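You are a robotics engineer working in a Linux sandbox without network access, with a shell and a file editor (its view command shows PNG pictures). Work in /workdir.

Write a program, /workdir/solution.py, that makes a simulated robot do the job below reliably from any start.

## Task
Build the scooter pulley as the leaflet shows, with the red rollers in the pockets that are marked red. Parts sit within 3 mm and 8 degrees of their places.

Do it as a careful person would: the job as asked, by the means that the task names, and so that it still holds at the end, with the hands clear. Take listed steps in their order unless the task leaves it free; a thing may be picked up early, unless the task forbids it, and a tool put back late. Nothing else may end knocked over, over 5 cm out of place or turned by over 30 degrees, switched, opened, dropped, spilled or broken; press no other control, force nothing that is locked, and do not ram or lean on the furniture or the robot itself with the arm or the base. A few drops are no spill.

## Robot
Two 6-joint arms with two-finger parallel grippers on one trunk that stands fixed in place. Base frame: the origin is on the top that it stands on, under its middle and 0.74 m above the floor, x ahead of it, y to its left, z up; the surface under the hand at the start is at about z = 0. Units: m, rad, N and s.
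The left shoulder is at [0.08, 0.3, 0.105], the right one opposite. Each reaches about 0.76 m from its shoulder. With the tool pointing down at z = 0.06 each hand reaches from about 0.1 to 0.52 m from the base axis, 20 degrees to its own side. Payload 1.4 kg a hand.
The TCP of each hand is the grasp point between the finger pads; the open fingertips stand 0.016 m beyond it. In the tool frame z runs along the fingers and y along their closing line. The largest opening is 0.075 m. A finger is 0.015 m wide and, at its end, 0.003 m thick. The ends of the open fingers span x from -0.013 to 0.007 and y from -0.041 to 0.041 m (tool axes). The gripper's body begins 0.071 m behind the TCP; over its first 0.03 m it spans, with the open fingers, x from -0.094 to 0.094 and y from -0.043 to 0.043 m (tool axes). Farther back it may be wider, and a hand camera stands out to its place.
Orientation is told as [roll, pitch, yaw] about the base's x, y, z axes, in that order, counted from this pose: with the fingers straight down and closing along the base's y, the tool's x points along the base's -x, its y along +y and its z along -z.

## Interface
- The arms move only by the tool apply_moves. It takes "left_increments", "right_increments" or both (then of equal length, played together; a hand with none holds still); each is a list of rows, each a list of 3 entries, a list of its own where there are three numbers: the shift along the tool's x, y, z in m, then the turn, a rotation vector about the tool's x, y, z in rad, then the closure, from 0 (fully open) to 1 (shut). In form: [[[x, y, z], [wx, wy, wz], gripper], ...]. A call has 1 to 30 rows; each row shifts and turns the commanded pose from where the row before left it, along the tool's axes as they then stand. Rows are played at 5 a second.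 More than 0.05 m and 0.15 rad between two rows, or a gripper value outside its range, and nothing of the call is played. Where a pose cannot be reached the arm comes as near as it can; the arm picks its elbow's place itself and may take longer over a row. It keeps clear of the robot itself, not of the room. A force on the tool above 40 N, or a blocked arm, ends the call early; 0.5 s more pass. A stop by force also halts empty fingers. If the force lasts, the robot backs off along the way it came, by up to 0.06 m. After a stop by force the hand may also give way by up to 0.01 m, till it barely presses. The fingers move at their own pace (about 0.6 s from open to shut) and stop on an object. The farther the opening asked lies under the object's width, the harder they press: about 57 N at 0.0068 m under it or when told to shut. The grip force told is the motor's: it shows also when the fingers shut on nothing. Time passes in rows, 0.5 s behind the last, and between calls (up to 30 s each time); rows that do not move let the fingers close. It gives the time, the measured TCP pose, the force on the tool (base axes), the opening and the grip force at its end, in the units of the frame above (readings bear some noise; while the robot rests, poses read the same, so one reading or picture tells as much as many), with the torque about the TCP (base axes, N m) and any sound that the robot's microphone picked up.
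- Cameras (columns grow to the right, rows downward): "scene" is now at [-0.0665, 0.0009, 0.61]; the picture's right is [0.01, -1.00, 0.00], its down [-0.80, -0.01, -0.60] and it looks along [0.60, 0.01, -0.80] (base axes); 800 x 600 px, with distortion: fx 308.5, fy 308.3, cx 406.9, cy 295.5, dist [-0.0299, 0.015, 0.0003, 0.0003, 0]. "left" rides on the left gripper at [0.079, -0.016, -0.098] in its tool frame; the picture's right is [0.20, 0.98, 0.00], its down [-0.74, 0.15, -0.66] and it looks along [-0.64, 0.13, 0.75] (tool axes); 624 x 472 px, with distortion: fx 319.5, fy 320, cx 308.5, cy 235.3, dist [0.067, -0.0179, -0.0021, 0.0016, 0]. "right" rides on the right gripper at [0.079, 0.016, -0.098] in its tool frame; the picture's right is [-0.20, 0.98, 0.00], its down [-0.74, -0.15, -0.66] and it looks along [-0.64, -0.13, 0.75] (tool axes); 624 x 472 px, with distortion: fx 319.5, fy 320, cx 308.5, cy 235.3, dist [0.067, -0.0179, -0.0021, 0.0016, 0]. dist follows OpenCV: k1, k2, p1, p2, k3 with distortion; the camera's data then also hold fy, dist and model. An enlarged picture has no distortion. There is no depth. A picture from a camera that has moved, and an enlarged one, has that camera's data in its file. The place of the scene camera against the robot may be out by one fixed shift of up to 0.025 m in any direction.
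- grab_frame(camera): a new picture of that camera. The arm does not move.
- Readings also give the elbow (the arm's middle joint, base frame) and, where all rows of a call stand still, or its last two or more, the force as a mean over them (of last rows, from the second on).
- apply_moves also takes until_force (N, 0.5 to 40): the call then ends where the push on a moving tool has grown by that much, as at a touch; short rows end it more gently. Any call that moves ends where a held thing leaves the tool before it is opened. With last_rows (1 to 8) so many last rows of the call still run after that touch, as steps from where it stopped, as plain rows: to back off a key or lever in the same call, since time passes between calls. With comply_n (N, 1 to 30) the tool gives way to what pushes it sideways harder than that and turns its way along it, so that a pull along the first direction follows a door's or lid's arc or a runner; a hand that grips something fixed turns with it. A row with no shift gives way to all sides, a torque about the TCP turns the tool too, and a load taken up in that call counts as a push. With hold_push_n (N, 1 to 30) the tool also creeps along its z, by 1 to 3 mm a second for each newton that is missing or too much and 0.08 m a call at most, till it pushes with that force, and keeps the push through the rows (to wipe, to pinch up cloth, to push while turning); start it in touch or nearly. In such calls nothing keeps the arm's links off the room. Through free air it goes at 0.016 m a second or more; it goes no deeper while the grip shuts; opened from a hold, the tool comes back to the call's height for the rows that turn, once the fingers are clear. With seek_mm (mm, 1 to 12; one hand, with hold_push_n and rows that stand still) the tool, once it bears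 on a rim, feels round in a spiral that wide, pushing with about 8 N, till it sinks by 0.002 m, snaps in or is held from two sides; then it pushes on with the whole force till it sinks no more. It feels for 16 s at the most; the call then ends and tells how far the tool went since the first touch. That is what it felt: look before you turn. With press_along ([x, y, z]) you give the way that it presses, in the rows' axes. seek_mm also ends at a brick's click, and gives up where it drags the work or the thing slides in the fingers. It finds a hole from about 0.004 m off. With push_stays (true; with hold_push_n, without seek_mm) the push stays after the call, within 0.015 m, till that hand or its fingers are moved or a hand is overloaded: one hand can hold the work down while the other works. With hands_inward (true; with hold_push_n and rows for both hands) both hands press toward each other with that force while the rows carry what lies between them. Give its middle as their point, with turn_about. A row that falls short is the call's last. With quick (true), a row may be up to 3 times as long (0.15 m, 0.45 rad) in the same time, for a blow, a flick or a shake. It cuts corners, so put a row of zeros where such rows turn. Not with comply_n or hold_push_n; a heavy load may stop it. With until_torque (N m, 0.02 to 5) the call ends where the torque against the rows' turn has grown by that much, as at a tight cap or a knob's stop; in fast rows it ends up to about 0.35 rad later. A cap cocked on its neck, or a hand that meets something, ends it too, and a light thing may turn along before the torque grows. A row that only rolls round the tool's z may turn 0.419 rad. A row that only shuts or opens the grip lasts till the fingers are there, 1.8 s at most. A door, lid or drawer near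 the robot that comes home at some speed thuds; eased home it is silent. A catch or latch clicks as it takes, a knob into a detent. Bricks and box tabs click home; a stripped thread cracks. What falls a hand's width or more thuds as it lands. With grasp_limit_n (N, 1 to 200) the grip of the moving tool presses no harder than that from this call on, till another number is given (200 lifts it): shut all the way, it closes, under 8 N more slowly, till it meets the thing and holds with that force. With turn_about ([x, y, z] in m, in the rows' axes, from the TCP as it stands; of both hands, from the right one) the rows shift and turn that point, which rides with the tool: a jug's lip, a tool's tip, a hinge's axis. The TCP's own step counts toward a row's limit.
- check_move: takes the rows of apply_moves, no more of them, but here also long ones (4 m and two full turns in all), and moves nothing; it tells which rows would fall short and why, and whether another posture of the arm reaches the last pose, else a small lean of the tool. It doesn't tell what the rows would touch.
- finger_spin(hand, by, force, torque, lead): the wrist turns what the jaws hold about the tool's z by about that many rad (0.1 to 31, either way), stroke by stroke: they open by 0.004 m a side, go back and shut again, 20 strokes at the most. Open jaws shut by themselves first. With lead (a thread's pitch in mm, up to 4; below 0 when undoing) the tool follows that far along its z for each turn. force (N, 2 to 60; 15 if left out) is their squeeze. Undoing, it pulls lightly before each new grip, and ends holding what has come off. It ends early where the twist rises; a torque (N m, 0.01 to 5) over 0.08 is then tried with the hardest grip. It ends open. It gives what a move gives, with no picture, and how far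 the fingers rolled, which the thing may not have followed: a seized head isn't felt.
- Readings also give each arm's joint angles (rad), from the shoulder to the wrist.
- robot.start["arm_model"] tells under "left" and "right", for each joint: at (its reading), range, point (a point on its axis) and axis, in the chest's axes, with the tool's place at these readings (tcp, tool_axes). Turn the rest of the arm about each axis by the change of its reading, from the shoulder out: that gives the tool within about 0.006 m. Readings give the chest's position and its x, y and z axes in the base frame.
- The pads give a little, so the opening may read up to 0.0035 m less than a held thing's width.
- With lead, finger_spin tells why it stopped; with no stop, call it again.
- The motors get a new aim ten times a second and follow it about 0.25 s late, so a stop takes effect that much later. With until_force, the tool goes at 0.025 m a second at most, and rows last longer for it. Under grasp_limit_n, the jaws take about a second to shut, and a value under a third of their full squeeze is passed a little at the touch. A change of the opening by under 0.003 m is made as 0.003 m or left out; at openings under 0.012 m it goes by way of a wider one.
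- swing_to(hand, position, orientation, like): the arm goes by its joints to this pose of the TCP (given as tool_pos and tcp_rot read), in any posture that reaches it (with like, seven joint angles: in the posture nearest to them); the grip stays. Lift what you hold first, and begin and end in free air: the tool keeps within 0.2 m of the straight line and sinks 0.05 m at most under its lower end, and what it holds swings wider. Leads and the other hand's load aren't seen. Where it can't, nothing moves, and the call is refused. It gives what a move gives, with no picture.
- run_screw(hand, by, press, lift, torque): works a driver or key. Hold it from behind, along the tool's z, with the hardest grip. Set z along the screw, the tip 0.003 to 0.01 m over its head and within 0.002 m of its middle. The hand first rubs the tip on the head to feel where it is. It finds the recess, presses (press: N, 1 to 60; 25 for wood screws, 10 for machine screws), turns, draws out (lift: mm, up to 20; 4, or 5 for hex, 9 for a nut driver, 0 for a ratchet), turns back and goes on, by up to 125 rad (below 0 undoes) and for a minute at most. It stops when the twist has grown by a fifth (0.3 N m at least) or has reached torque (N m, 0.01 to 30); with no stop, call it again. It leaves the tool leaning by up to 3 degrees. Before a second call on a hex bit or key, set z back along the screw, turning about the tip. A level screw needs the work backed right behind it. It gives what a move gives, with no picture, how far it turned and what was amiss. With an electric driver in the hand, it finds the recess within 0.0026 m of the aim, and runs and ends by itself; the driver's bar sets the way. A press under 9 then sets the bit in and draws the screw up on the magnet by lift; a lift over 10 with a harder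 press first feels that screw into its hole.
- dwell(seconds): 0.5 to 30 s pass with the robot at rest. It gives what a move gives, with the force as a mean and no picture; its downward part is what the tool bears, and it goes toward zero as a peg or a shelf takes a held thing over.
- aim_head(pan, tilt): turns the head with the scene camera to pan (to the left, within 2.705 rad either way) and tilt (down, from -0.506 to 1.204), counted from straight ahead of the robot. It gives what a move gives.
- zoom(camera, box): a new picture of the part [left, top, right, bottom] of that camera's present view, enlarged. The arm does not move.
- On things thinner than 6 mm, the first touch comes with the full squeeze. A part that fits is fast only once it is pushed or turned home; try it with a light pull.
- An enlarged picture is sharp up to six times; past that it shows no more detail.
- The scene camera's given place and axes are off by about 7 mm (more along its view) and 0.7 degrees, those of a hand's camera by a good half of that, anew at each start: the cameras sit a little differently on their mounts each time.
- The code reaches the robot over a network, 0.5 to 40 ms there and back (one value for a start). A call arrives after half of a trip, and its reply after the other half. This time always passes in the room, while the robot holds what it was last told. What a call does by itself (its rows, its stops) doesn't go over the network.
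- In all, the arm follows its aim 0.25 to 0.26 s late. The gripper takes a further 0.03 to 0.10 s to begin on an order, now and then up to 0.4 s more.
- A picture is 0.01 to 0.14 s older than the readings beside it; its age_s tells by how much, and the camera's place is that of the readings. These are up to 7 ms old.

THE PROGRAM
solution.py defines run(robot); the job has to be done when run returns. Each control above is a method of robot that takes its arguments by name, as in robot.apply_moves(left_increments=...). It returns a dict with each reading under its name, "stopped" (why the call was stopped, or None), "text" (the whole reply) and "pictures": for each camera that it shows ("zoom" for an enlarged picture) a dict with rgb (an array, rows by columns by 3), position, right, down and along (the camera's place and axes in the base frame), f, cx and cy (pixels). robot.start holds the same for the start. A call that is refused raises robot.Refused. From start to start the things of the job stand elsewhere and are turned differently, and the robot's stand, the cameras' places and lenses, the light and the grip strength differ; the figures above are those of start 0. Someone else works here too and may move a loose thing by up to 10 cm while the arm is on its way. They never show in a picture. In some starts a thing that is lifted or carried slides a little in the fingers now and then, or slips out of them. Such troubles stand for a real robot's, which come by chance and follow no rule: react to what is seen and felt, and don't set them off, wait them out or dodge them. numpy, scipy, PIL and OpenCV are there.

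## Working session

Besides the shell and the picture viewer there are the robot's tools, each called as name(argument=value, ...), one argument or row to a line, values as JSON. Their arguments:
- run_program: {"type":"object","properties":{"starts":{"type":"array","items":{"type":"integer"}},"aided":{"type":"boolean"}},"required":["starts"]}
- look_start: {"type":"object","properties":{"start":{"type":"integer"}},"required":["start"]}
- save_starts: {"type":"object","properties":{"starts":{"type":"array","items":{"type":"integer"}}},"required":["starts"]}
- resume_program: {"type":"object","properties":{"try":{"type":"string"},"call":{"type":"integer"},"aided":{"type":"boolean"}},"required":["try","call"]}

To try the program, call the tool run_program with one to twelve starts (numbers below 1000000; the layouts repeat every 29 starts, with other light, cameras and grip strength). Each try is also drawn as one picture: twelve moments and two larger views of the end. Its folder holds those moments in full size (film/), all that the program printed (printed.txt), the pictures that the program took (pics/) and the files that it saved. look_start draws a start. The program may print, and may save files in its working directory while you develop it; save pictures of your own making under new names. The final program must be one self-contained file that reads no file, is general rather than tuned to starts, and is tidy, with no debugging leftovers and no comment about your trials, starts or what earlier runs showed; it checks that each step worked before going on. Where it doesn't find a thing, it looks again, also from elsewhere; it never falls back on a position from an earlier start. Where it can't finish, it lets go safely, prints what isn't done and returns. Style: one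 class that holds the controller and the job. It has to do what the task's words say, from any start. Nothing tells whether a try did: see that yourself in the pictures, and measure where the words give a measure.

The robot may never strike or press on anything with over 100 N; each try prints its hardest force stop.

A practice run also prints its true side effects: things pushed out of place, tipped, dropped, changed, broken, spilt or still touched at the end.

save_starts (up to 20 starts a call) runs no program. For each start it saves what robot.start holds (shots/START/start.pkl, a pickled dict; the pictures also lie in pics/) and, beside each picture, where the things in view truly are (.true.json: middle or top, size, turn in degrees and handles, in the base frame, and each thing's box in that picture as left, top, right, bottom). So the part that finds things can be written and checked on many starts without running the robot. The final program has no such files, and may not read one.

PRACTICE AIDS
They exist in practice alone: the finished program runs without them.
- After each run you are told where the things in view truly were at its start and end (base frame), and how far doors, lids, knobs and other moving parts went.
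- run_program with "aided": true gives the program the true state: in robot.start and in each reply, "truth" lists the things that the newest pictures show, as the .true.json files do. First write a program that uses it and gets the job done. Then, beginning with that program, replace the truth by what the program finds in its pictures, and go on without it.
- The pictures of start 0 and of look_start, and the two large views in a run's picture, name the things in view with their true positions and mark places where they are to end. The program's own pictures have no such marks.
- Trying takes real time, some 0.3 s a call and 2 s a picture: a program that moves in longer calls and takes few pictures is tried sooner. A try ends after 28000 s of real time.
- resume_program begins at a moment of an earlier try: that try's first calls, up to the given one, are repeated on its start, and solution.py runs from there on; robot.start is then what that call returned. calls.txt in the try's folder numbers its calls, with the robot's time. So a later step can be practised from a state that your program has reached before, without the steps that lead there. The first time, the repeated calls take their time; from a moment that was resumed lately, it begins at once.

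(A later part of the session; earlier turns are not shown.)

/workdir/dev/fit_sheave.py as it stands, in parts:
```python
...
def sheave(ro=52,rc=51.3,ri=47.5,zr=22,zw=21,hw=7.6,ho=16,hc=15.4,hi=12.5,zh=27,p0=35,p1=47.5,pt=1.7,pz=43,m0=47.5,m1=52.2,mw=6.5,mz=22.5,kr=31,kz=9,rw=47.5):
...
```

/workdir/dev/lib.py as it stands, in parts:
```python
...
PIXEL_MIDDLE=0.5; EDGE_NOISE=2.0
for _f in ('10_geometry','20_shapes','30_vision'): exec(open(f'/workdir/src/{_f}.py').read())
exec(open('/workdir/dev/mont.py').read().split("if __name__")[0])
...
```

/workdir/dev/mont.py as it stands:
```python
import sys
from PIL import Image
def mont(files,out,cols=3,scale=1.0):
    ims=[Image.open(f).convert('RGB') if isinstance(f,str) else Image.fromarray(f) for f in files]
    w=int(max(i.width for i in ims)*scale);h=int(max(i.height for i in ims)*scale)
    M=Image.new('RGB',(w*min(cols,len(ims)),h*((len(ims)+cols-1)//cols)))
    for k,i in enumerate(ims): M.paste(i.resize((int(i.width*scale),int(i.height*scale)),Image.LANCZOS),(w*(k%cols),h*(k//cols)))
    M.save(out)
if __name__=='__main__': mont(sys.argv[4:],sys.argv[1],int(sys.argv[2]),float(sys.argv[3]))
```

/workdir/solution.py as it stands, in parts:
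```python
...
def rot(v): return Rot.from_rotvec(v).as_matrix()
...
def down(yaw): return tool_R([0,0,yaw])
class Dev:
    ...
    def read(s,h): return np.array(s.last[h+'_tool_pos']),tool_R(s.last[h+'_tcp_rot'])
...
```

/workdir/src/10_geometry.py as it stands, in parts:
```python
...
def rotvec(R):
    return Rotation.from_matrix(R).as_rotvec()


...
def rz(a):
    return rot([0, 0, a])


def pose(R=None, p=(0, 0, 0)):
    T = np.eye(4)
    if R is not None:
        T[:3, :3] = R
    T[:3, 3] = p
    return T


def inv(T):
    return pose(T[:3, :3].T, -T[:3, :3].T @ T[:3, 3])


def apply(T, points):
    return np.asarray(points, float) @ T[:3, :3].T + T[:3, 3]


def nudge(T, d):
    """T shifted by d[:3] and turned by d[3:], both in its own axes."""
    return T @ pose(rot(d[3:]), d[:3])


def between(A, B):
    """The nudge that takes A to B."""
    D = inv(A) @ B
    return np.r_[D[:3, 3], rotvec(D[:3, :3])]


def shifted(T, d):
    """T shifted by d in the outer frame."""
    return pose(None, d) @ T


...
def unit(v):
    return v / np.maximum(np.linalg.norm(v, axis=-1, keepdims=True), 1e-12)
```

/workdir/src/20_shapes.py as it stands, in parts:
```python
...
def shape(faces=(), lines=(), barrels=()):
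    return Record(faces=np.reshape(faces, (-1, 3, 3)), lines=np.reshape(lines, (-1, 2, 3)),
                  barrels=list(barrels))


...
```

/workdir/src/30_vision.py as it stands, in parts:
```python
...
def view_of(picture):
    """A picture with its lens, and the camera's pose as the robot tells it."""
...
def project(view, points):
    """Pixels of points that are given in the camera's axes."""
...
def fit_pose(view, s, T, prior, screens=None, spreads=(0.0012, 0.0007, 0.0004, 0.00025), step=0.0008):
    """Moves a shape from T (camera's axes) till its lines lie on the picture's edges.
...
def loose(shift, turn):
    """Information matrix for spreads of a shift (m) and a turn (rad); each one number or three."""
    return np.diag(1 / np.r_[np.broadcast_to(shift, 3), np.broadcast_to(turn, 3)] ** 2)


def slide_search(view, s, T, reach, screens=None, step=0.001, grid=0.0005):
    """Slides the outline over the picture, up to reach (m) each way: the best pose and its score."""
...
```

View /workdir/pics/m1.png

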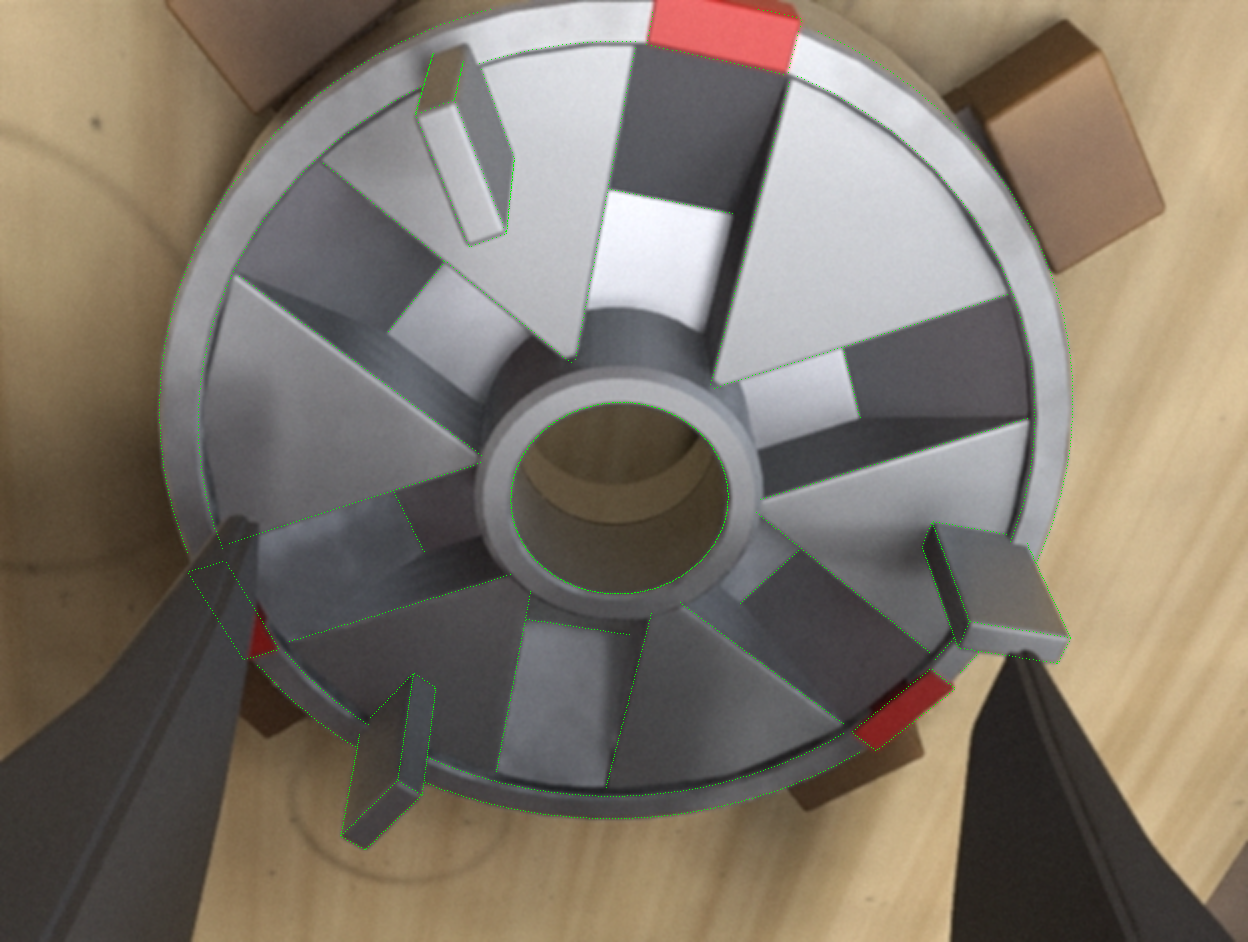

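```bash
cd /workdir
cat > src/15_arm.py <<'EOF'
# ---------------------------------------------------------------- the arm's geometry
# Six angles, zero with the upper arm upright, the forearm level and the tool pointing down:
# turn about z, three pitches about y, a lean about x and the roll about z.

SIDE = {"left": 1, "right": -1}
AXES = (2, 1, 1, 1, 0, 2)
LINKS = np.array([[0.06, 0.3, 0.105], [0.02, 0, 0], [0, 0, 0.264], [0.245, 0, 0.06], [0, 0, -0.074], [0, 0, 0]])
TOOL = pose(np.diag([-1.0, 1.0, -1.0]), [-0.044, 0, -0.1663])
LOWEST = np.array([-2.5, -1.535, -1.535, -3.106, -1.535, -2.059])
HIGHEST = np.array([2.5, 2.059, 1.483, -0.035, 1.535, 2.059])


def axis_turns(axis, angles):
    i, j = (axis + 1) % 3, (axis + 2) % 3
    T = np.zeros(np.shape(angles) + (4, 4))
    T[..., axis, axis] = T[..., 3, 3] = 1
    T[..., i, i] = T[..., j, j] = np.cos(angles)
    T[..., j, i] = np.sin(angles)
    T[..., i, j] = -T[..., j, i]
    return T


def link_frames(hand, angles):
    """The frames of the six links and of the tool, in the base frame."""
    frames, T = [], np.eye(4)
    for k, axis in enumerate(AXES):
        step = axis_turns(axis, np.asarray(angles)[..., k])
        step[..., :3, 3] = LINKS[k] * [1, SIDE[hand], 1]
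        T = T @ step
        frames.append(T)
    return frames + [T @ TOOL]


def forward(hand, angles):
    return link_frames(hand, angles)[-1]


def inverse(hand, T):
    """The angles for tool poses, and how far (rad) they stay inside the limits; below zero: out of reach."""
    W = np.asarray(T) @ inv(TOOL)
    w = W[..., :3, 3] - LINKS[0] * [1, SIDE[hand], 1]
    turn = np.arctan2(w[..., 1], w[..., 0])
    M = axis_turns(2, -turn)[..., :3, :3] @ W[..., :3, :3]
    pitch = np.arctan2(M[..., 0, 2], M[..., 2, 2])
    lean = -np.arcsin(np.clip(M[..., 1, 2], -1, 1))
    roll = np.arctan2(M[..., 1, 0], M[..., 1, 1])
    out = np.hypot(w[..., 0], w[..., 1]) - LINKS[1, 0] - LINKS[4, 2] * np.sin(pitch)
    up = w[..., 2] - LINKS[4, 2] * np.cos(pitch)
    upper, fore = np.linalg.norm(LINKS[2:4], axis=1)
    cosine = (out ** 2 + up ** 2 - upper ** 2 - fore ** 2) / (2 * upper * fore)
    bend = np.arccos(np.clip(cosine, -1, 1))
    shoulder = np.arctan2(out, up) - np.arctan2(fore * np.sin(bend), upper + fore * np.cos(bend))
    elbow = bend - np.arctan2(LINKS[3, 0], LINKS[3, 2])
    angles = np.stack([turn, shoulder, elbow, pitch - shoulder - elbow, lean, roll], -1)
    room = np.minimum(angles - LOWEST, HIGHEST - angles).min(-1)
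    return angles, np.minimum(room, 3 * (0.99 - cosine))


def jacobian(hand, angles):
    """How each joint shifts the TCP and turns the tool, in the base's axes."""
    frames = link_frames(hand, angles)
    axes = np.array([T[:3, axis] for T, axis in zip(frames, AXES)])
    arms = frames[-1][:3, 3] - np.array([T[:3, 3] for T in frames[:6]])
    return np.c_[np.cross(axes, arms), axes].T


def told_pose(state, hand):
    R = Rotation.from_euler("xyz", state[hand + "_tcp_rot"]).as_matrix()
    return pose(R @ TOOL[:3, :3], state[hand + "_tool_pos"])


def upright(yaw):
    """The tool's axes when it points straight down."""
    return rz(yaw) @ TOOL[:3, :3]


EOF
sed -i "s/'10_geometry','20_shapes'/'10_geometry','15_arm','20_shapes'/" dev/lib.py
cat > dev/head.py <<'EOF'
import numpy as np, cv2, pickle, gzip
from types import SimpleNamespace as Record
from scipy.spatial.transform import Rotation
np.set_printoptions(precision=4,suppress=True,linewidth=200)
PIXEL_MIDDLE=0.5; EDGE_NOISE=2.0
EOF
cat > dev/base2.py <<'EOF'
class Dev:
    def __init__(s,robot):
        s.r=robot; s.last=robot.start; s.log=[]
        s.cmd={h:told_pose(s.last,h) for h in SIDE}; s.grip={h:0. for h in SIDE}
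        s.view={k:view_of(p) for k,p in robot.start['pictures'].items()}
        s.mount={h:inv(s.cmd[h])@s.view[h].told for h in SIDE}
    def call(s,name,tag='',**kw):
        r=getattr(s.r,name)(**kw)
        if 'left_tool_pos' in r: s.last=r
        rr={k:v for k,v in r.items() if k!='pictures'}
        rr['pictures']={k:{**p,'rgb':cv2.imencode('.png',p['rgb'])[1]} for k,p in r['pictures'].items()}
        s.log.append(dict(name=name,tag=tag,kw=kw,r=rr,state={k:v for k,v in s.last.items() if k not in('pictures','truth')},cmd=dict(s.cmd)))
        if any('reach' in k or 'short' in k for k in r): print('SHORT',tag,[ (k,v) for k,v in r.items() if 'reach' in k or 'short' in k])
        return r
    def play(s,h,Ts,tag='',**kw):
        for i in range(0,len(Ts),30):
            rows=[]
            for T in Ts[i:i+30]:
                d=between(s.cmd[h],T); s.cmd[h]=T; rows.append([d[:3].tolist(),d[3:].tolist(),s.grip[h]])
            r=s.call('apply_moves',tag,**{h+'_increments':rows},**kw)
        return r
    def jline(s,h,T0,T,step=0.03):
        a0=inverse(h,T0)[0];a1,m=inverse(h,T)
        assert m>0,('unreachable',T[:3,3],a1,m)
        for n in range(1,200):
            Ts=list(forward(h,a0+np.linspace(0,1,n+1)[:,None]*(a1-a0)))
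            D=np.array([between(A,B) for A,B in zip(Ts,Ts[1:])])
            if np.linalg.norm(D[:,:3],axis=1).max()<step and np.linalg.norm(D[:,3:],axis=1).max()<0.14: return Ts[1:]
    def move(s,h,T,still=0,tag='',step=0.03,**kw):
        return s.play(h,s.jline(h,s.cmd[h],T,step)+[T]*still,tag,**kw)
    def err(s,h,T=None):
        A=told_pose(s.last,h);T=s.cmd[h] if T is None else T
        return np.r_[(A[:3,3]-T[:3,3])*1e3,np.degrees(rotvec(A[:3,:3]@T[:3,:3].T))]
    def zoom(s,cam,P,size,tag=''):
        v=s.view[cam];C=v.told if cam=='scene' else told_pose(s.last,cam)@s.mount[cam]
        q=apply(inv(C),P);u=project(v,q);half=v.size/2*np.clip(size/q[2]*v.f[0]/v.size[1],1/6,1)
        u=np.clip(u,half,v.size-half)
        return view_of(s.call('zoom',tag,camera=cam,box=[int(x) for x in np.r_[u-half,u+half]])['pictures']['zoom'])
    def save(s): pickle.dump(s.log,open('log.pkl','wb'))
EOF
cat >> dev/lib.py <<'EOF'
def load(run):
    L=pickle.load(open(glob.glob(f'/workdir/runs/{run}*/log.pkl')[0],'rb'))
    for e in L:
        for k,p in e['r']['pictures'].items():
            if p['rgb'].ndim<3: p['rgb']=cv2.imdecode(p['rgb'],1)
            e['view']=view_of(p)
    return L
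EOF
cat > dev/mk.sh <<'EOF'
#!/bin/sh
cd /workdir; cat dev/head.py src/10_geometry.py src/15_arm.py src/20_shapes.py src/30_vision.py dev/base2.py "$@" > solution.py
EOF
chmod +x dev/mk.sh
cat > dev/e3.py <<'EOF'
def run(robot):
    d=Dev(robot); h='left'; rng=np.random.default_rng(0)
    try:
      for P in ([0.336,0.086,0.09],):
        T0=pose(upright(-0.6),P); d.move(h,T0); a0=inverse(h,T0)[0]
        # single joint staircases
        for j in range(6):
            st=0.002 if j<3 else 0.003
            seq=np.r_[np.arange(1,13),np.arange(11,-13,-1),0]*st
            for x in seq:
                a=a0.copy();a[j]+=x;d.play(h,[forward(h,a)],tag=f'stair{j}')
        sg=np.array([1,1,1,-1,1,1])
        for k in range(10):
            T=shifted(T0,rng.normal(size=3)*0.002); a=inverse(h,T)[0]
            d.play(h,list(forward(h,a-np.array([.5,1,1,.66,.33,0,0])[:,None]*sg*0.035)),tag='approach'); print('A',d.err(h).round(2))
        for k in range(10):
            T=shifted(T0,rng.normal(size=3)*0.002); a=inverse(h,T)[0]
            d.play(h,list(forward(h,a-np.array([.5,1,1,.7,.45,.3,.2,.12,.06,0,0])[:,None]*sg*0.035)),tag='slow'); print('S',d.err(h).round(2))
        for k in range(10):
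            T=shifted(T0,rng.normal(size=3)*0.002); a=inverse(h,T)[0]
            amp=np.linspace(1,0.1,20)*(-1.)**np.arange(20)
            d.play(h,list(forward(h,a+np.r_[amp,0][:,None]*sg*0.02)),tag='dither'); print('D',d.err(h).round(2))
        for k in range(3):
            d.call('dwell','dwell',seconds=2); print('W',d.err(h).round(2))
    finally: d.save()
EOF
dev/mk.sh dev/e3.py; python - <<'EOF'
exec(open('/workdir/dev/lib.py').read())
L=load('004')
for e in L[::9]:
    s=e['state'];a,m=inverse('left',told_pose(s,'left'));q=np.array(s['left_joint angles'])
    print(a-np.array([-q[0],q[1],q[3]-np.pi/2,q[4]-np.pi/2,q[5]-np.pi/2,q[6]]),m,between(forward('left',a),told_pose(s,'left')))
EOF
```

```text
[ 0.0005  0.0006 -0.0017  0.0005 -0.0007 -0.0005] 0.21434605603462906 [ 0.  0.  0.  0. -0.  0.]
[-0.0003 -0.0001 -0.001   0.0006  0.      0.0003] 0.2782080158497323 [-0.  0.  0. -0. -0.  0.]
[ 0.0013 -0.0005  0.0018 -0.0017 -0.0019 -0.0013] 0.35048218873871384 [ 0.  0.  0.  0. -0.  0.]
[ 0.0004 -0.0005 -0.     -0.     -0.001  -0.0004] 0.2898329163285983 [-0.  0.  0. -0. -0. -0.]
[ 0.0002 -0.0009 -0.0008  0.      0.0016  0.0008] 0.36678305482052487 [ 0. -0. -0.  0. -0.  0.]
[ 0.0013 -0.0004  0.001  -0.0002 -0.0011  0.0017] 0.4679626232217108 [ 0.  0. -0. -0. -0. -0.]
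[-0.0008  0.0005 -0.0015  0.0005  0.0003 -0.0012] 0.6103149066112258 [ 0.  0.  0. -0.  0.  0.]
[ 0.0007  0.001   0.0007 -0.001   0.0009 -0.0015] 0.6928611573252338 [-0.  0. -0.  0. -0. -0.]
```

run_program(
  starts=[0],
  aided=true,
)

```text
start 0: the program ran to its end; ended at 271 s after 256 calls; force stops 0; side effects: none; picture: runs/005_start0/film.png
truly, at the start (base frame, m): red roller middle [0.206, 0.031, 0.024], turned -40.0 degrees; yellow roller middle [0.365, 0.224, 0.024], turned -40.0 degrees; red roller middle [0.171, -0.011, 0.024], turned -40.0 degrees; yellow roller middle [0.4, 0.267, 0.024], turned -40.0 degrees; red roller middle [0.136, -0.053, 0.024], turned -40.0 degrees; yellow roller middle [0.435, 0.309, 0.024], turned -40.0 degrees; pulley boss middle [0.476, 0.033, 0.029], turned 7.0 degrees; ramp plate middle [0.528, 0.232, 0.03], turned -130.0 degrees; guide shoe middle [0.201, -0.049, 0.023], turned 131.0 degrees; guide shoe middle [0.375, -0.1, 0.023], turned 52.0 degrees; guide shoe middle [0.222, -0.165, 0.023], turned 139.0 degrees; pulley sheave middle [0.336, 0.086, 0.037], turned -130.0 degrees; pulley board middle [0.351, 0.073, 0.015], turned -130.0 degrees; leaflet middle [0.548, -0.089, 0.133], turned -130.0 degrees
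truly, at the end (base frame, m): red roller middle [0.206, 0.031, 0.024], turned -40.0 degrees; yellow roller middle [0.365, 0.224, 0.024], turned -40.0 degrees; red roller middle [0.171, -0.011, 0.024], turned -40.0 degrees; yellow roller middle [0.4, 0.267, 0.024], turned -40.0 degrees; red roller middle [0.136, -0.053, 0.024], turned -40.0 degrees; yellow roller middle [0.435, 0.309, 0.024], turned -40.0 degrees; ramp plate middle [0.528, 0.232, 0.03], turned -130.0 degrees; guide shoe middle [0.201, -0.049, 0.023], turned 131.0 degrees; guide shoe middle [0.375, -0.1, 0.023], turned 52.0 degrees; guide shoe middle [0.222, -0.165, 0.023], turned 139.0 degrees; pulley sheave middle [0.336, 0.086, 0.037], turned -130.0 degrees; pulley board middle [0.351, 0.073, 0.015], turned -130.0 degrees; leaflet middle [0.548, -0.089, 0.133], turned -130.0 degrees
A [ 1.05 -1.74  6.52 -0.82 -0.27 -0.52]
A [-0.11 -2.43  6.68 -0.72 -0.34 -0.63]
A [ 0.19 -2.79  5.91 -0.98 -0.51 -0.52]
A [-1.37 -2.45  5.42 -0.8  -0.14 -0.63]
A [-1.55 -1.96  5.09 -0.82 -0.27 -0.52]
A [-0.64 -0.01  6.73 -0.72 -0.34 -0.52]
A [-0.32 -0.39  7.86 -0.93 -0.34 -0.41]
A [ 0.07 -1.27  7.3  -0.8  -0.14 -0.63]
A [ 0.09 -2.09  4.69 -0.76 -0.1  -0.52]
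A [-0.56 -2.88  5.66 -0.95 -0.46 -0.63]
S [-1.08 -1.08  5.32 -0.72 -0.13 -0.69]
S [-0.58 -1.93  5.69 -0.92 -0.13 -0.63]
S [-1.29 -1.94  5.53 -0.76 -0.1  -0.63]
S [-2.19 -1.98  5.27 -0.63  0.09 -0.63]
S [-2.49 -1.86  6.07 -0.89 -0.08 -0.4 ]
S [-1.47 -2.32  6.18 -0.91 -0.21 -0.63]
S [-1.2  -1.43  5.79 -0.75 -0.18 -0.4 ]
S [-1.38 -0.99  5.89 -0.79  0.06 -0.52]
S [-1.62 -1.19  5.84 -0.72 -0.13 -0.52]
S [-1.89 -1.33  7.32 -0.83 -0.19 -0.63]
D [-1.23  1.14  2.72 -0.03  0.16  0.  ]
D [-1.01  0.04  2.82 -0.16 -0.03 -0.11]
D [-1.77  1.46 -0.47  0.29  0.63  0.17]
D [-1.39  0.9   0.93  0.09  0.43 -0.11]
D [-0.71  0.74  2.76 -0.06 -0.09  0.  ]
D [-2.06  1.72  0.53  0.1   0.55 -0.23]
D [-2.1   1.4   0.62 -0.09  0.27  0.06]
D [-1.93  1.36 -0.52  0.11  0.27  0.  ]
D [-1.44  0.04  1.04  0.04  0.46 -0.11]
D [-2.89  0.81  1.32  0.04  0.46  0.  ]
W [-2.99  0.71  1.32  0.04  0.46  0.  ]
W [-2.99  0.71  1.32  0.04  0.46  0.  ]
W [-2.99  0.71  1.32  0.04  0.46  0.  ]
```

```bash
cd /workdir; python -c "import matplotlib; print(matplotlib.__version__)"; python - <<'EOF'
exec(open('/workdir/dev/lib.py').read())
L=load('005')
def qa(s):
    q=np.array(s['left_joint angles']);return np.array([-q[0],q[1],q[3]-np.pi/2,q[4]-np.pi/2,q[5]-np.pi/2,q[6]])
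a0=inverse('left',L[0]['cmd']['left'])[0]
for j in range(6):
    E=[e for e in L if e['tag']==f'stair{j}']
    c=np.array([inverse('left',e['cmd']['left'])[0]-a0 for e in E]);q=np.array([(qa(e['state'])+inverse('left',told_pose(e['state'],'left'))[0])/2-a0 for e in E])
    tau=np.array([jacobian('left',a0).T@np.r_[e['state']['left_contact_force'],e['state']['left_wrist_torque']] for e in E])
    if j in(0,3):print('cmd',' '.join(f'{x*1e3:4.0f}' for x in c[:,j]))
    print(j,' ',' '.join(f'{x*1e3:4.0f}' for x in q[:,j]),' K',np.polyfit(q[:,j]-c[:,j],tau[:,j],1))
for tag in('approach','slow','dither'):
    E=[e for e in L if e['tag']==tag]
    d=np.array([(qa(e['state'])+inverse('left',told_pose(e['state'],'left'))[0])/2-inverse('left',e['cmd']['left'])[0] for e in E])*1e3
    print(tag,d.mean(0).round(1),d.std(0).round(1))
EOF
```

```text
cmd    2    4    6    8   10   12   14   16   18   20   22   24   22   20   18   16   14   12   10    8    6    4    2    0   -2   -4   -6   -8  -10  -12  -14  -16  -18  -20  -22  -24    0
0      1    3    4    4    5    7   11   11   12   17   18   18   18   18   18   16   14   13   12   12   12    9    5    5    2   -0   -3   -3   -7   -7   -9  -12  -14  -15  -19  -20   -7  K [22.4157 -0.0125]
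1     -7   -7   -6   -1   -1    2    6    5   10   10   10   12   15   15   15   16   16   16   16   15   15   15   15   15   15   11   11   11   10   10   10   -6   -6   -6   -5   -5   -4  K [-0.1803  0.0146]
2     -4   -3   -3   -0    6    8   13   15   15   23   22   22   23   21   12   13   13   12   11   12    7   -0   -5   -5   -5   -5   -4   -4   -4  -11  -20  -19  -18  -20  -20  -29  -22  K [21.7348  0.3205]
cmd    3    6    9   12   15   18   21   24   27   30   33   36   33   30   27   24   21   18   15   12    9    6    3    0   -3   -6   -9  -12  -15  -18  -21  -24  -27  -30  -33  -36    0
3      9    9    8   17   16   16   25   24   27   27   29   29   29   29   31   32   32   27   27   17   18   18   13    8    4    4    3    4   -5   -5   -5  -13  -13  -16  -16  -21    4  K [13.9578 -0.0418]
4     -4   -2   -2    3    3    3   16   16   16   16   26   26   26   24   24   24   22   23   22   17   17   13    9    9    5    0    2   -3   -7  -12  -12  -16  -21  -21  -24  -28   -8  K [ 4.133  -0.0095]
5     -2   -1   -1   -1    5    6    6   12   12   19   19   19   19   19   19   19   20   20   19   13   13    9   10    5    4   -0   -1   -6  -10   -9  -14  -19  -22  -22  -23  -27   -9  K [ 2.3757 -0.0019]
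approach [ -1.6 -10.  -11.6   9.   -8.2  -8.1] [2.2 3.7 5.5 4.2 1.5 1.8]
slow [ -2.5 -11.3  -8.2   9.8 -10.1  -7.4] [1.4 2.5 2.1 1.6 1.2 1.8]
dither [ 0.5 -3.1  0.8  7.2 -2.7 -1.2] [1.  3.3 4.9 3.3 1.4 1.9]Traceback (most recent call last):
  File "<string>", line 1, in <module>
    import matplotlib; print(matplotlib.__version__)
    ^^^^^^^^^^^^^^^^^
ModuleNotFoundError: No module named 'matplotlib'
```

```bash
cd /workdir
cat > dev/e4.py <<'EOF'
def run(robot):
    d=Dev(robot); h='left'; rng=np.random.default_rng(0)
    S=np.array([t for t in robot.start['truth'] if t['name']=='pulley sheave'][0]['centre'])
    try:
        T0=pose(upright(-0.6),S+[0,0,0.065]); d.move(h,T0); a0=inverse(h,T0)[0]
        for j in range(6):
            x0=0
            for x in np.array([1,0,-1,0])*(0.035 if j<3 else 0.06):
                d.play(h,list(forward(h,a0+np.linspace(x0,x,5)[1:,None]*np.eye(6)[j]))); x0=x
                d.zoom(h,S,0.125,f'hyst{j}')
        for x in (0.02,0.04,0.06,0.02,0.0):
            d.play(h,list(forward(h,a0+np.linspace(x0,x,4)[1:,None]*np.eye(6)[1]))); x0=x
            d.zoom(h,S,0.125,'arc')
        for j in (0,2,3,4):
          for n in (2,4,8):
            for k in range(8):
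                x=k*0.001-np.r_[1,1,np.linspace(1,0,n+1)[1:]]*(0.025 if j==0 else 0.04)
                d.play(h,list(forward(h,a0+x[:,None]*np.eye(6)[j])),tag=f'rep{j}_{n}')
        for k in range(24):
            while True:
                R=rot(np.r_[rng.normal(size=2)*0.35,0])@upright(rng.uniform(-3,2))
                C=R@d.mount[h][:3,:3]; dist=rng.uniform(0.16,0.3)
                T=pose(C,S-C@unit(np.array([0,-0.3,1]))*dist)@inv(d.mount[h])
                a,m=inverse(h,T);F=link_frames(h,a);B=inv(pose(rz(np.radians(-130)),S))
                ys=[apply(B,p)[1] for p in (F[4][:3,3],F[3][:3,3],T[:3,3],apply(T,[.08,0,-.1]))]
                if m>0.08 and T[2,3]>0.09 and max(ys)<0.1 and min(x[2,3] for x in d.jline(h,d.cmd[h],T))>0.088: break
            d.move(h,T); d.call('grab_frame','wide',camera=h); d.zoom(h,S,0.135,'cal')
        d.move(h,pose(upright(-0.6),[0.27,-0.04,0.11]));d.move(h,pose(upright(-2.2),[0.27,-0.04,0.07]))
        for g in (0,0.35,0.6,0.8,1):
            d.grip[h]=g; d.play(h,[d.cmd[h]]*3); d.call('grab_frame','fingerw',camera=h); d.call('zoom','finger',camera=h,box=[190,140,430,322])
    finally: d.save()
EOF
dev/mk.sh dev/e4.py
```

```text
(no output)
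```

run_program(
  starts=[0],
  aided=true,
)

```text
start 0: the program ran to its end; ended at 316 s after 244 calls; force stops 0; side effects: none; picture: runs/006_start0/film.png
truly, at the start (base frame, m): red roller middle [0.206, 0.031, 0.024], turned -40.0 degrees; yellow roller middle [0.365, 0.224, 0.024], turned -40.0 degrees; red roller middle [0.171, -0.011, 0.024], turned -40.0 degrees; yellow roller middle [0.4, 0.267, 0.024], turned -40.0 degrees; red roller middle [0.136, -0.053, 0.024], turned -40.0 degrees; yellow roller middle [0.435, 0.309, 0.024], turned -40.0 degrees; pulley boss middle [0.476, 0.033, 0.029], turned 7.0 degrees; ramp plate middle [0.528, 0.232, 0.03], turned -130.0 degrees; guide shoe middle [0.201, -0.049, 0.023], turned 131.0 degrees; guide shoe middle [0.375, -0.1, 0.023], turned 52.0 degrees; guide shoe middle [0.222, -0.165, 0.023], turned 139.0 degrees; pulley sheave middle [0.336, 0.086, 0.037], turned -130.0 degrees; pulley board middle [0.351, 0.073, 0.015], turned -130.0 degrees; leaflet middle [0.548, -0.089, 0.133], turned -130.0 degrees
truly, at the end (base frame, m): red roller middle [0.206, 0.031, 0.024], turned -40.0 degrees; red roller middle [0.171, -0.011, 0.024], turned -40.0 degrees; red roller middle [0.136, -0.053, 0.024], turned -40.0 degrees; guide shoe middle [0.201, -0.049, 0.023], turned 131.0 degrees; guide shoe middle [0.375, -0.1, 0.023], turned 52.0 degrees; guide shoe middle [0.222, -0.165, 0.023], turned 139.0 degrees; pulley sheave middle [0.336, 0.086, 0.037], turned -130.0 degrees; pulley board middle [0.351, 0.073, 0.015], turned -130.0 degrees; leaflet middle [0.548, -0.089, 0.133], turned -130.0 degrees
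```

```bash
cd /workdir; ls -la runs/006*/log.pkl; cat > dev/a4.py <<'EOF'
exec(open('/workdir/dev/fit_sheave.py').read().split("if __name__")[0])
par,_=pickle.load(open('dev/sheave_par.pkl','rb'));par['hc']=15.2
L=load('006');S=pose(rz(np.radians(-130)),[0.336,0.086,0.015]);M=sheave(**par)
E=[e for e in L if e['tag'][:3] in('hys','arc','cal')]
for e in E:
    v=e['view'];T=inv(v.told)@S
    T,sc=slide_search(v,M,T,0.018,step=0.002,grid=0.0007);r=fit_pose(v,M,T,loose(.01,.1),spreads=(.003,.002,.0012,.0007,.0004,.00025));e['T']=r.T;e['share']=r.share;v.slopes={}
    e['q']=inverse('left',v.told@inv(MOUNT))[0] if 'MOUNT' in globals() else None
pickle.dump([(e['tag'],e['T'],e['share'],e['view'].told,e['state'],e['cmd']['left']) for e in E],open('dev/a4.pkl','wb'))
print(np.round([e['share'] for e in E],2))
a0=inverse('left',L[0]['cmd']['left'])[0];J=jacobian('left',a0)
for j in (0,2,3,4):
    for n in (2,4,8):
        P=np.array([e['state']['left_tool_pos'] for e in L if e['tag']==f'rep{j}_{n}'])-L[0]['cmd']['left'][:3,3]
        u=J[:3,j];x=P@u/(u@u);res=P-x[:,None]*u
        print(j,n,(x*1e3-np.arange(8)).round(1),'off-axis mm',(res.std(0)*1e3).round(2))
EOF
time python dev/a4.py
```

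```text
-rw-r--r-- 1 agent agent 35137652 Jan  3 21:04 runs/006_start0/log.pkl
[0.71 0.72 0.73 0.72 0.71 0.71 0.72 0.72 0.7  0.72 0.74 0.72 0.7  0.72 0.74 0.71 0.71 0.72 0.73 0.72 0.72 0.72 0.72 0.72 0.72 0.71 0.71 0.7  0.7  0.71 0.74 0.72 0.65 0.72 0.73 0.72 0.76 0.68 0.74
 0.73 0.76 0.74 0.72 0.75 0.69 0.71 0.71 0.7  0.71 0.73 0.67 0.7  0.73]
0 2 [-5.7 -7.5 -4.5 -5.8 -6.1 -9.1 -5.5 -6. ] off-axis mm [0.09 0.07 0.21]
0 4 [-8.5 -5.3 -3.4  1.5  0.2 -4.2 -1.4 -0.8] off-axis mm [0.24 0.19 0.5 ]
0 8 [ 0.4 -0.2 -3.   1.8  1.4 -0.2  1.9  4.1] off-axis mm [0.42 0.32 0.87]
2 2 [-11.6 -13.9 -19.5 -18.7  -6.3 -11.8 -19.7  -8.3] off-axis mm [0.29 0.3  0.33]
2 4 [ -6.6 -11.5  -6.7 -11.  -12.6 -17.5  -1.4  -5.3] off-axis mm [0.24 0.26 0.25]
2 8 [ -5.5  -7.4  -1.5  -3.2 -13.4  -0.2 -10.7 -12.4] off-axis mm [0.29 0.57 0.61]
3 2 [ 1.9 -7.3 -1.8  4.1 -8.  -4.9 -3.4 -0.3] off-axis mm [0.24 0.34 0.56]
3 4 [-7.9 -6.  -8.5 -6.   0.8 -8.5 -2.3 -1. ] off-axis mm [0.44 0.59 0.14]
3 8 [ 4.5 -4.6  2.1 -3.5 -1.7  1.1 -3.6  4.4] off-axis mm [0.25 0.43 0.7 ]
4 2 [22.8 26.5 23.9 24.  25.1 23.7 19.2 22.4] off-axis mm [0.16 0.12 0.47]
4 4 [24.7 29.8 24.6 28.6 33.4 28.8 26.3 27.3] off-axis mm [0.33 0.25 0.45]
4 8 [24.8 22.7 23.3 23.8 29.8 23.7 27.2 25.1] off-axis mm [0.36 0.26 1.03]
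real	0m13.599s
user	0m23.935s
sys	0m0.687s
```

```bash
cd /workdir; cat > dev/a4b.py <<'EOF'
exec(open('/workdir/dev/lib.py').read())
from scipy.optimize import least_squares
D=pickle.load(open('dev/a4.pkl','rb'));S=pose(rz(np.radians(-130)),[0.336,0.086,0.015])
Ms=[inv(told_pose(d[4],'left'))@d[3] for d in D];M=nudge(Ms[0],np.mean([between(Ms[0],m) for m in Ms],0));print(M,np.std([between(M,m) for m in Ms],0))
def fk(h,a,flex):
    return forward(h,a)
Q=np.array([inverse('left',d[3]@inv(M))[0] for d in D]);Qc=np.array([inverse('left',d[5])[0] for d in D])
true=[S@inv(d[1])@inv(M) for d in D]
for d,T,q,qc in zip(D,true,Q,Qc):
    if d[0]!='cal':
        A=d[3]@inv(M);print(d[0],'read',((A[:3,3]-[.336,.086,.102])*1e3).round(1),'true-read',((T[:3,3]-A[:3,3])*1e3).round(2),np.degrees(rotvec(T[:3,:3]@A[:3,:3].T)).round(2),((q-Q[1])*1e3).round(1))
EOF
python dev/a4b.py
```

```text
[[ 0.2025 -0.7385 -0.6431  0.0781]
 [ 0.9793  0.1533  0.1323 -0.0152]
 [ 0.0009 -0.6566  0.7543 -0.0978]
 [ 0.      0.      0.      1.    ]] [0.0003 0.0002 0.0002 0.0009 0.0012 0.0013]
hyst0 read [6.2 8.1 3.4] true-read [-3.75  2.31 -0.94] [-0.48  1.97 -1.33] [22.4 -1.3  0.2  0.9  0.3 -0.9]
hyst0 read [1.7 1.6 3. ] true-read [-2.47  4.2  -0.78] [-0.44  1.9  -1.05] [0. 0. 0. 0. 0. 0.]
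hyst0 read [-6.7 -9.   1.7] true-read [-2.31  4.79 -0.89] [-0.36  1.96 -0.99] [-39.4   5.3  -2.    1.9   2.5   2.8]
hyst0 read [-0.7 -1.7  1.6] true-read [-3.93  2.92 -0.8 ] [-0.37  1.97 -1.3 ] [-12.6   4.3  -0.4  -0.1   2.2   1.6]
hyst1 read [-0.8 -0.6 -6.8] true-read [-3.08  2.86 -0.35] [-0.43  1.89 -1.31] [-10.2  27.4   3.1  -1.    2.7   2.8]
hyst1 read [-0.9 -0.2 -5.1] true-read [-3.27  2.77 -1.32] [-0.44  1.98 -1.26] [-10.3  26.2  -1.5   4.9   4.    1.2]
hyst1 read [ 0.1 -0.5  8.2] true-read [-3.82  3.03 -1.58] [-0.34  1.97 -1.38] [ -9.3 -14.8  -1.5   1.5   4.1   2. ]
hyst1 read [-0.5  0.   4. ] true-read [-3.77  2.93 -0.87] [-0.41  1.93 -1.32] [-9.  -1.6 -1.5  4.7  3.7  0.6]
hyst2 read [-5.8  4.6 -3.4] true-read [-3.03  2.8  -0.47] [-0.46  1.95 -1.21] [-8.  -0.6 32.   0.8  3.7  0.1]
hyst2 read [-2.6  2.1 -0.7] true-read [-3.12  3.01 -0.75] [-0.42  1.96 -1.18] [-8.3  3.5 12.9  2.8  4.  -0.4]
hyst2 read [ 5.3 -3.8  8.1] true-read [-3.8   3.59 -1.15] [-0.41  2.05 -1.29] [ -8.5   3.4 -29.    2.4   5.3   0.5]
hyst2 read [ 1.1 -1.2  3.1] true-read [-3.13  3.53 -1.19] [-0.43  1.92 -1.2 ] [-9.2  4.7 -7.5  2.4  4.   0.4]
hyst3 read [-9.8  7.2  4.4] true-read [-1.9   2.38 -0.87] [-0.63  1.72 -1.1 ] [-8.6  4.8 -1.8 54.3  2.9 -0.2]
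hyst3 read [-1.3  1.   2.3] true-read [-3.43  3.43 -0.87] [-0.37  1.99 -1.26] [-8.4  4.6 -2.1 10.5  4.   0.7]
hyst3 read [11.1 -7.9  0. ] true-read [-4.12  3.73 -1.46] [-0.25  2.07 -1.38] [ -7.6   4.1  -1.6 -53.1   4.7   0. ]
hyst3 read [ 1.  -0.2  1.7] true-read [-3.37  2.92 -0.93] [-0.43  1.88 -1.27] [-7.4  5.2 -2.2  0.   4.3 -0.6]
hyst4 read [6.3 6.6 1.6] true-read [-3.7   3.05 -1.42] [-0.45  2.15 -1.25] [-8.2  4.3 -0.4 -2.1 57.9 -0.6]
hyst4 read [0.8 1.7 1.7] true-read [-3.14  3.69 -0.98] [-0.29  1.94 -1.19] [-8.8  4.8 -1.   4.1 15.8 -0.3]
hyst4 read [-4.6 -6.6  1.8] true-read [-3.43  4.03 -0.34] [-0.24  1.87 -1.23] [ -8.2   5.5  -1.3   1.5 -44.4   1.4]
hyst4 read [-0.2 -0.2  2.2] true-read [-3.61  2.86 -0.98] [-0.44  2.   -1.28] [-7.   5.3 -3.6  5.4 -0.8 -0.1]
hyst5 read [-1.4 -2.4  2. ] true-read [-3.66  3.   -0.7 ] [-0.37  1.96 -1.32] [-7.3  5.8 -3.5  4.4 -1.2 53.2]
hyst5 read [-0.8 -1.   2.2] true-read [-3.37  3.18 -1.01] [-0.43  1.94 -1.16] [-8.1  5.4 -3.6  5.4 -1.3 12.2]
hyst5 read [0.9 1.7 1.9] true-read [-3.45  3.   -0.73] [-0.49  2.   -1.2 ] [ -7.1   5.4  -2.4   4.8  -1.1 -52.1]
hyst5 read [-0.3 -0.2  1.7] true-read [-3.35  3.23 -0.56] [-0.46  1.97 -1.31] [-7.8  5.6 -2.2  4.2 -1.3 -6.4]
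arc read [-0.3 -1.2 -1.1] true-read [-2.93  4.   -0.63] [-0.44  1.95 -1.18] [-10.4  14.5  -2.9   2.2   0.6  -1.6]
arc read [-0.8  0.1 -9.2] true-read [-2.69  2.88 -0.43] [-0.49  1.85 -1.19] [-8.  37.4  0.   3.7  0.  -1.9]
arc read [ -1.   0. -14.] true-read [-2.8   3.23 -0.08] [-0.49  1.89 -1.14] [-8.3 54.4 -3.2  6.3  0.6  1.9]
arc read [ -1.    0.8 -11.2] true-read [-2.96  2.92 -0.83] [-0.48  2.01 -1.12] [-8.1 46.5 -3.5  9.   3.7  1.2]
arc read [-0.7 -0.3 -4.2] true-read [-2.67  3.6  -1.95] [-0.43  2.05 -1.12] [-10.   25.6  -4.7   7.7   3.9   2.4]
```

```bash
cd /workdir; cat > dev/a4c.py <<'EOF'
exec(open('/workdir/dev/a4b.py').read().split('for d,T,q')[0])
for d,T in list(zip(D,true))[16:29]:
    A=told_pose(d[4],'left');B=d[3]@inv(M);print(d[0],'true-state',((T[:3,3]-A[:3,3])*1e3).round(2),'cam-state',((B[:3,3]-A[:3,3])*1e3).round(2),(rotvec(B[:3,:3]@A[:3,:3].T)*1e3).round(1))
def qa(s):
    q=np.array(s['left_joint angles']);return np.array([-q[0],q[1],q[3]-np.pi/2,q[4]-np.pi/2,q[5]-np.pi/2,q[6]])
Qj=np.array([qa(d[4]) for d in D]);Qs=np.array([inverse('left',told_pose(d[4],'left'))[0] for d in D])
print('fk(joints)-state',np.std([between(told_pose(d[4],'left'),forward('left',q)) for d,q in zip(D,Qj)],0)*1e3)
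print('fk(joints)-cam',np.std([between(d[3]@inv(M),forward('left',q)) for d,q in zip(D,Qj)],0)*1e3)
def grav(q):
    F=link_frames('left',q);m=[(1,[0,0,.13],1.47),(2,[.12,0,.055],0.98),(3,[.03,0,-.06],.47),(4,[0,0,-.03],.4),(5,[0,0,-.09],.6)]
    return np.array([sum(np.cross(apply(F[i],c)-F[k][:3,3],[0,0,-9.81*w])@F[k][:3,AXES[k]] for i,c,w in m if i>=k) for k in range(6)])
for name,QQ in (('cam',Q),('state',Qs),('mean',(Q+Qs)/2)):
  G=np.array([grav(q) for q in QQ]);lag=np.tanh((Qc-QQ)/0.002)
  for mode in (0,1,2):
    def res(x):
        Qt=QQ+x[:6]+G*x[6:12]*(mode>0)+lag*x[12:18]*(mode>1)
        Ss=nudge(S,x[24:30])
        r=np.array([between(forward('left',q),Ss@inv(d[1])@inv(nudge(M,x[18:24]))) for q,d in zip(Qt,D)])
        res.r=r
        return np.r_[(r/([.0005]*3+[.002]*3)).ravel(),x[:6]/.04,x[6:12]/.05,x[12:18]/.01,x[18:21]/.004,x[21:24]/.008,x[24:27]/.0005,x[27:29]/.001,x[29]/.006]
    x=least_squares(res,np.zeros(30)).x;res(x);print(name,mode,'rms',(res.r.std(0)*1e3).round(2))
    if name=='state':print((x*1e3).reshape(5,6).round(1))
EOF
python dev/a4c.py; python - <<'EOF'
exec(open('/workdir/dev/lib.py').read())
L=load('006');E=[e for e in L if e['tag']=='finger'];W=[e for e in L if e['tag']=='fingerw']
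print([e['state']['left_finger_gap'] for e in E])
g=lambda x:(255*(x/255.)**0.6).astype(np.uint8)
mont([g(E[0]['view'].rgb),g(E[2]['view'].rgb),g(W[0]['view'].rgb),g(W[2]['view'].rgb)],'pics/m1.png',2)
EOF
```

```text
[[ 0.2025 -0.7385 -0.6431  0.0781]
 [ 0.9793  0.1533  0.1323 -0.0152]
 [ 0.0009 -0.6566  0.7543 -0.0978]
 [ 0.      0.      0.      1.    ]] [0.0003 0.0002 0.0002 0.0009 0.0012 0.0013]
hyst4 true-state [-3.61  3.26 -1.27] cam-state [0.1  0.21 0.15] [ 0.1  0.3 -0.1]
hyst4 true-state [-3.    4.1  -1.13] cam-state [ 0.14  0.41 -0.15] [-0.2 -0.5 -0.3]
hyst4 true-state [-3.54  3.98 -0.56] cam-state [-0.11 -0.05 -0.21] [ 0.2  0.3 -0.1]
hyst4 true-state [-3.74  3.07 -0.79] cam-state [-0.13  0.21  0.19] [-0.7 -0.1 -0.3]
hyst5 true-state [-3.7   2.87 -1.02] cam-state [-0.04 -0.13 -0.32] [-0.6  1.   0.7]
hyst5 true-state [-3.18  3.08 -0.94] cam-state [ 0.19 -0.1   0.07] [-1.5 -0.5  0.9]
hyst5 true-state [-3.3   3.27 -0.77] cam-state [ 0.14  0.27 -0.04] [-0.6  0.3 -0.5]
hyst5 true-state [-3.48  3.22 -0.72] cam-state [-0.13 -0.01 -0.16] [-1.3 -0.2 -0.5]
arc true-state [-3.14  3.86 -0.53] cam-state [-0.21 -0.14  0.1 ] [-0.6  0.5  0.8]
arc true-state [-2.82  2.8  -0.6 ] cam-state [-0.14 -0.09 -0.17] [0.2 0.3 0.9]
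arc true-state [-2.7   3.05 -0.34] cam-state [ 0.1  -0.18 -0.26] [-0.1  0.9 -1.5]
arc true-state [-2.97  3.11 -1.05] cam-state [-0.01  0.19 -0.22] [-0.5  0.6 -0.1]
arc true-state [-2.51  3.82 -1.62] cam-state [0.16 0.23 0.34] [ 0.1 -0.4  1.2]
fk(joints)-state [0.242  0.2228 0.2178 1.0785 0.9806 1.0684]
fk(joints)-cam [0.2593 0.3158 0.2509 1.15   1.1294 1.5135]
cam 0 rms [0.61 0.57 0.4  1.74 2.1  2.73]
cam 1 rms [0.52 0.51 0.43 1.77 1.51 2.75]
cam 2 rms [0.48 0.47 0.42 1.65 1.47 2.55]
state 0 rms [0.56 0.58 0.4  1.83 2.08 2.12]
[[ 22.9  -3.1   8.6  25.  -30.2 -23. ]
 [  0.    0.    0.   -0.    0.    0. ]
 [  0.   -0.    0.    0.   -0.    0. ]
 [ -2.1  -3.6  -1.5  -8.   -3.8  -0.2]
 [  0.6  -5.1   1.2   2.5  -4.4  19.9]]
state 1 rms [0.49 0.52 0.4  1.86 1.54 2.12]
[[ 22.8   2.2  -2.8  26.5 -30.  -22.9]
 [ -0.   -0.3   0.9   6.5   4.5  -0. ]
 [  0.   -0.   -0.    0.    0.   -0. ]
 [ -2.1  -4.4  -0.5  -7.   -3.6  -0.2]
 [  0.6  -4.4   0.5   2.   -4.3  20. ]]
state 2 rms [0.45 0.52 0.4  1.8  1.49 1.94]
[[ 22.5   2.   -4.   25.7 -30.2 -22.2]
 [  0.   -0.3   1.2   5.7   3.7  -0. ]
 [ -0.7  -0.3  -0.4  -0.9  -0.3  -1.2]
 [ -2.   -4.4  -0.5  -7.   -3.4  -0.1]
 [  0.6  -4.3   0.5   2.1  -4.4  20. ]]
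mean 0 rms [0.58 0.56 0.39 1.75 2.06 2.34]
mean 1 rms [0.5  0.5  0.4  1.78 1.48 2.35]
mean 2 rms [0.46 0.48 0.4  1.69 1.44 2.1 ]
[0.075, 0.0489, 0.03, 0.0149, 0.0]
```

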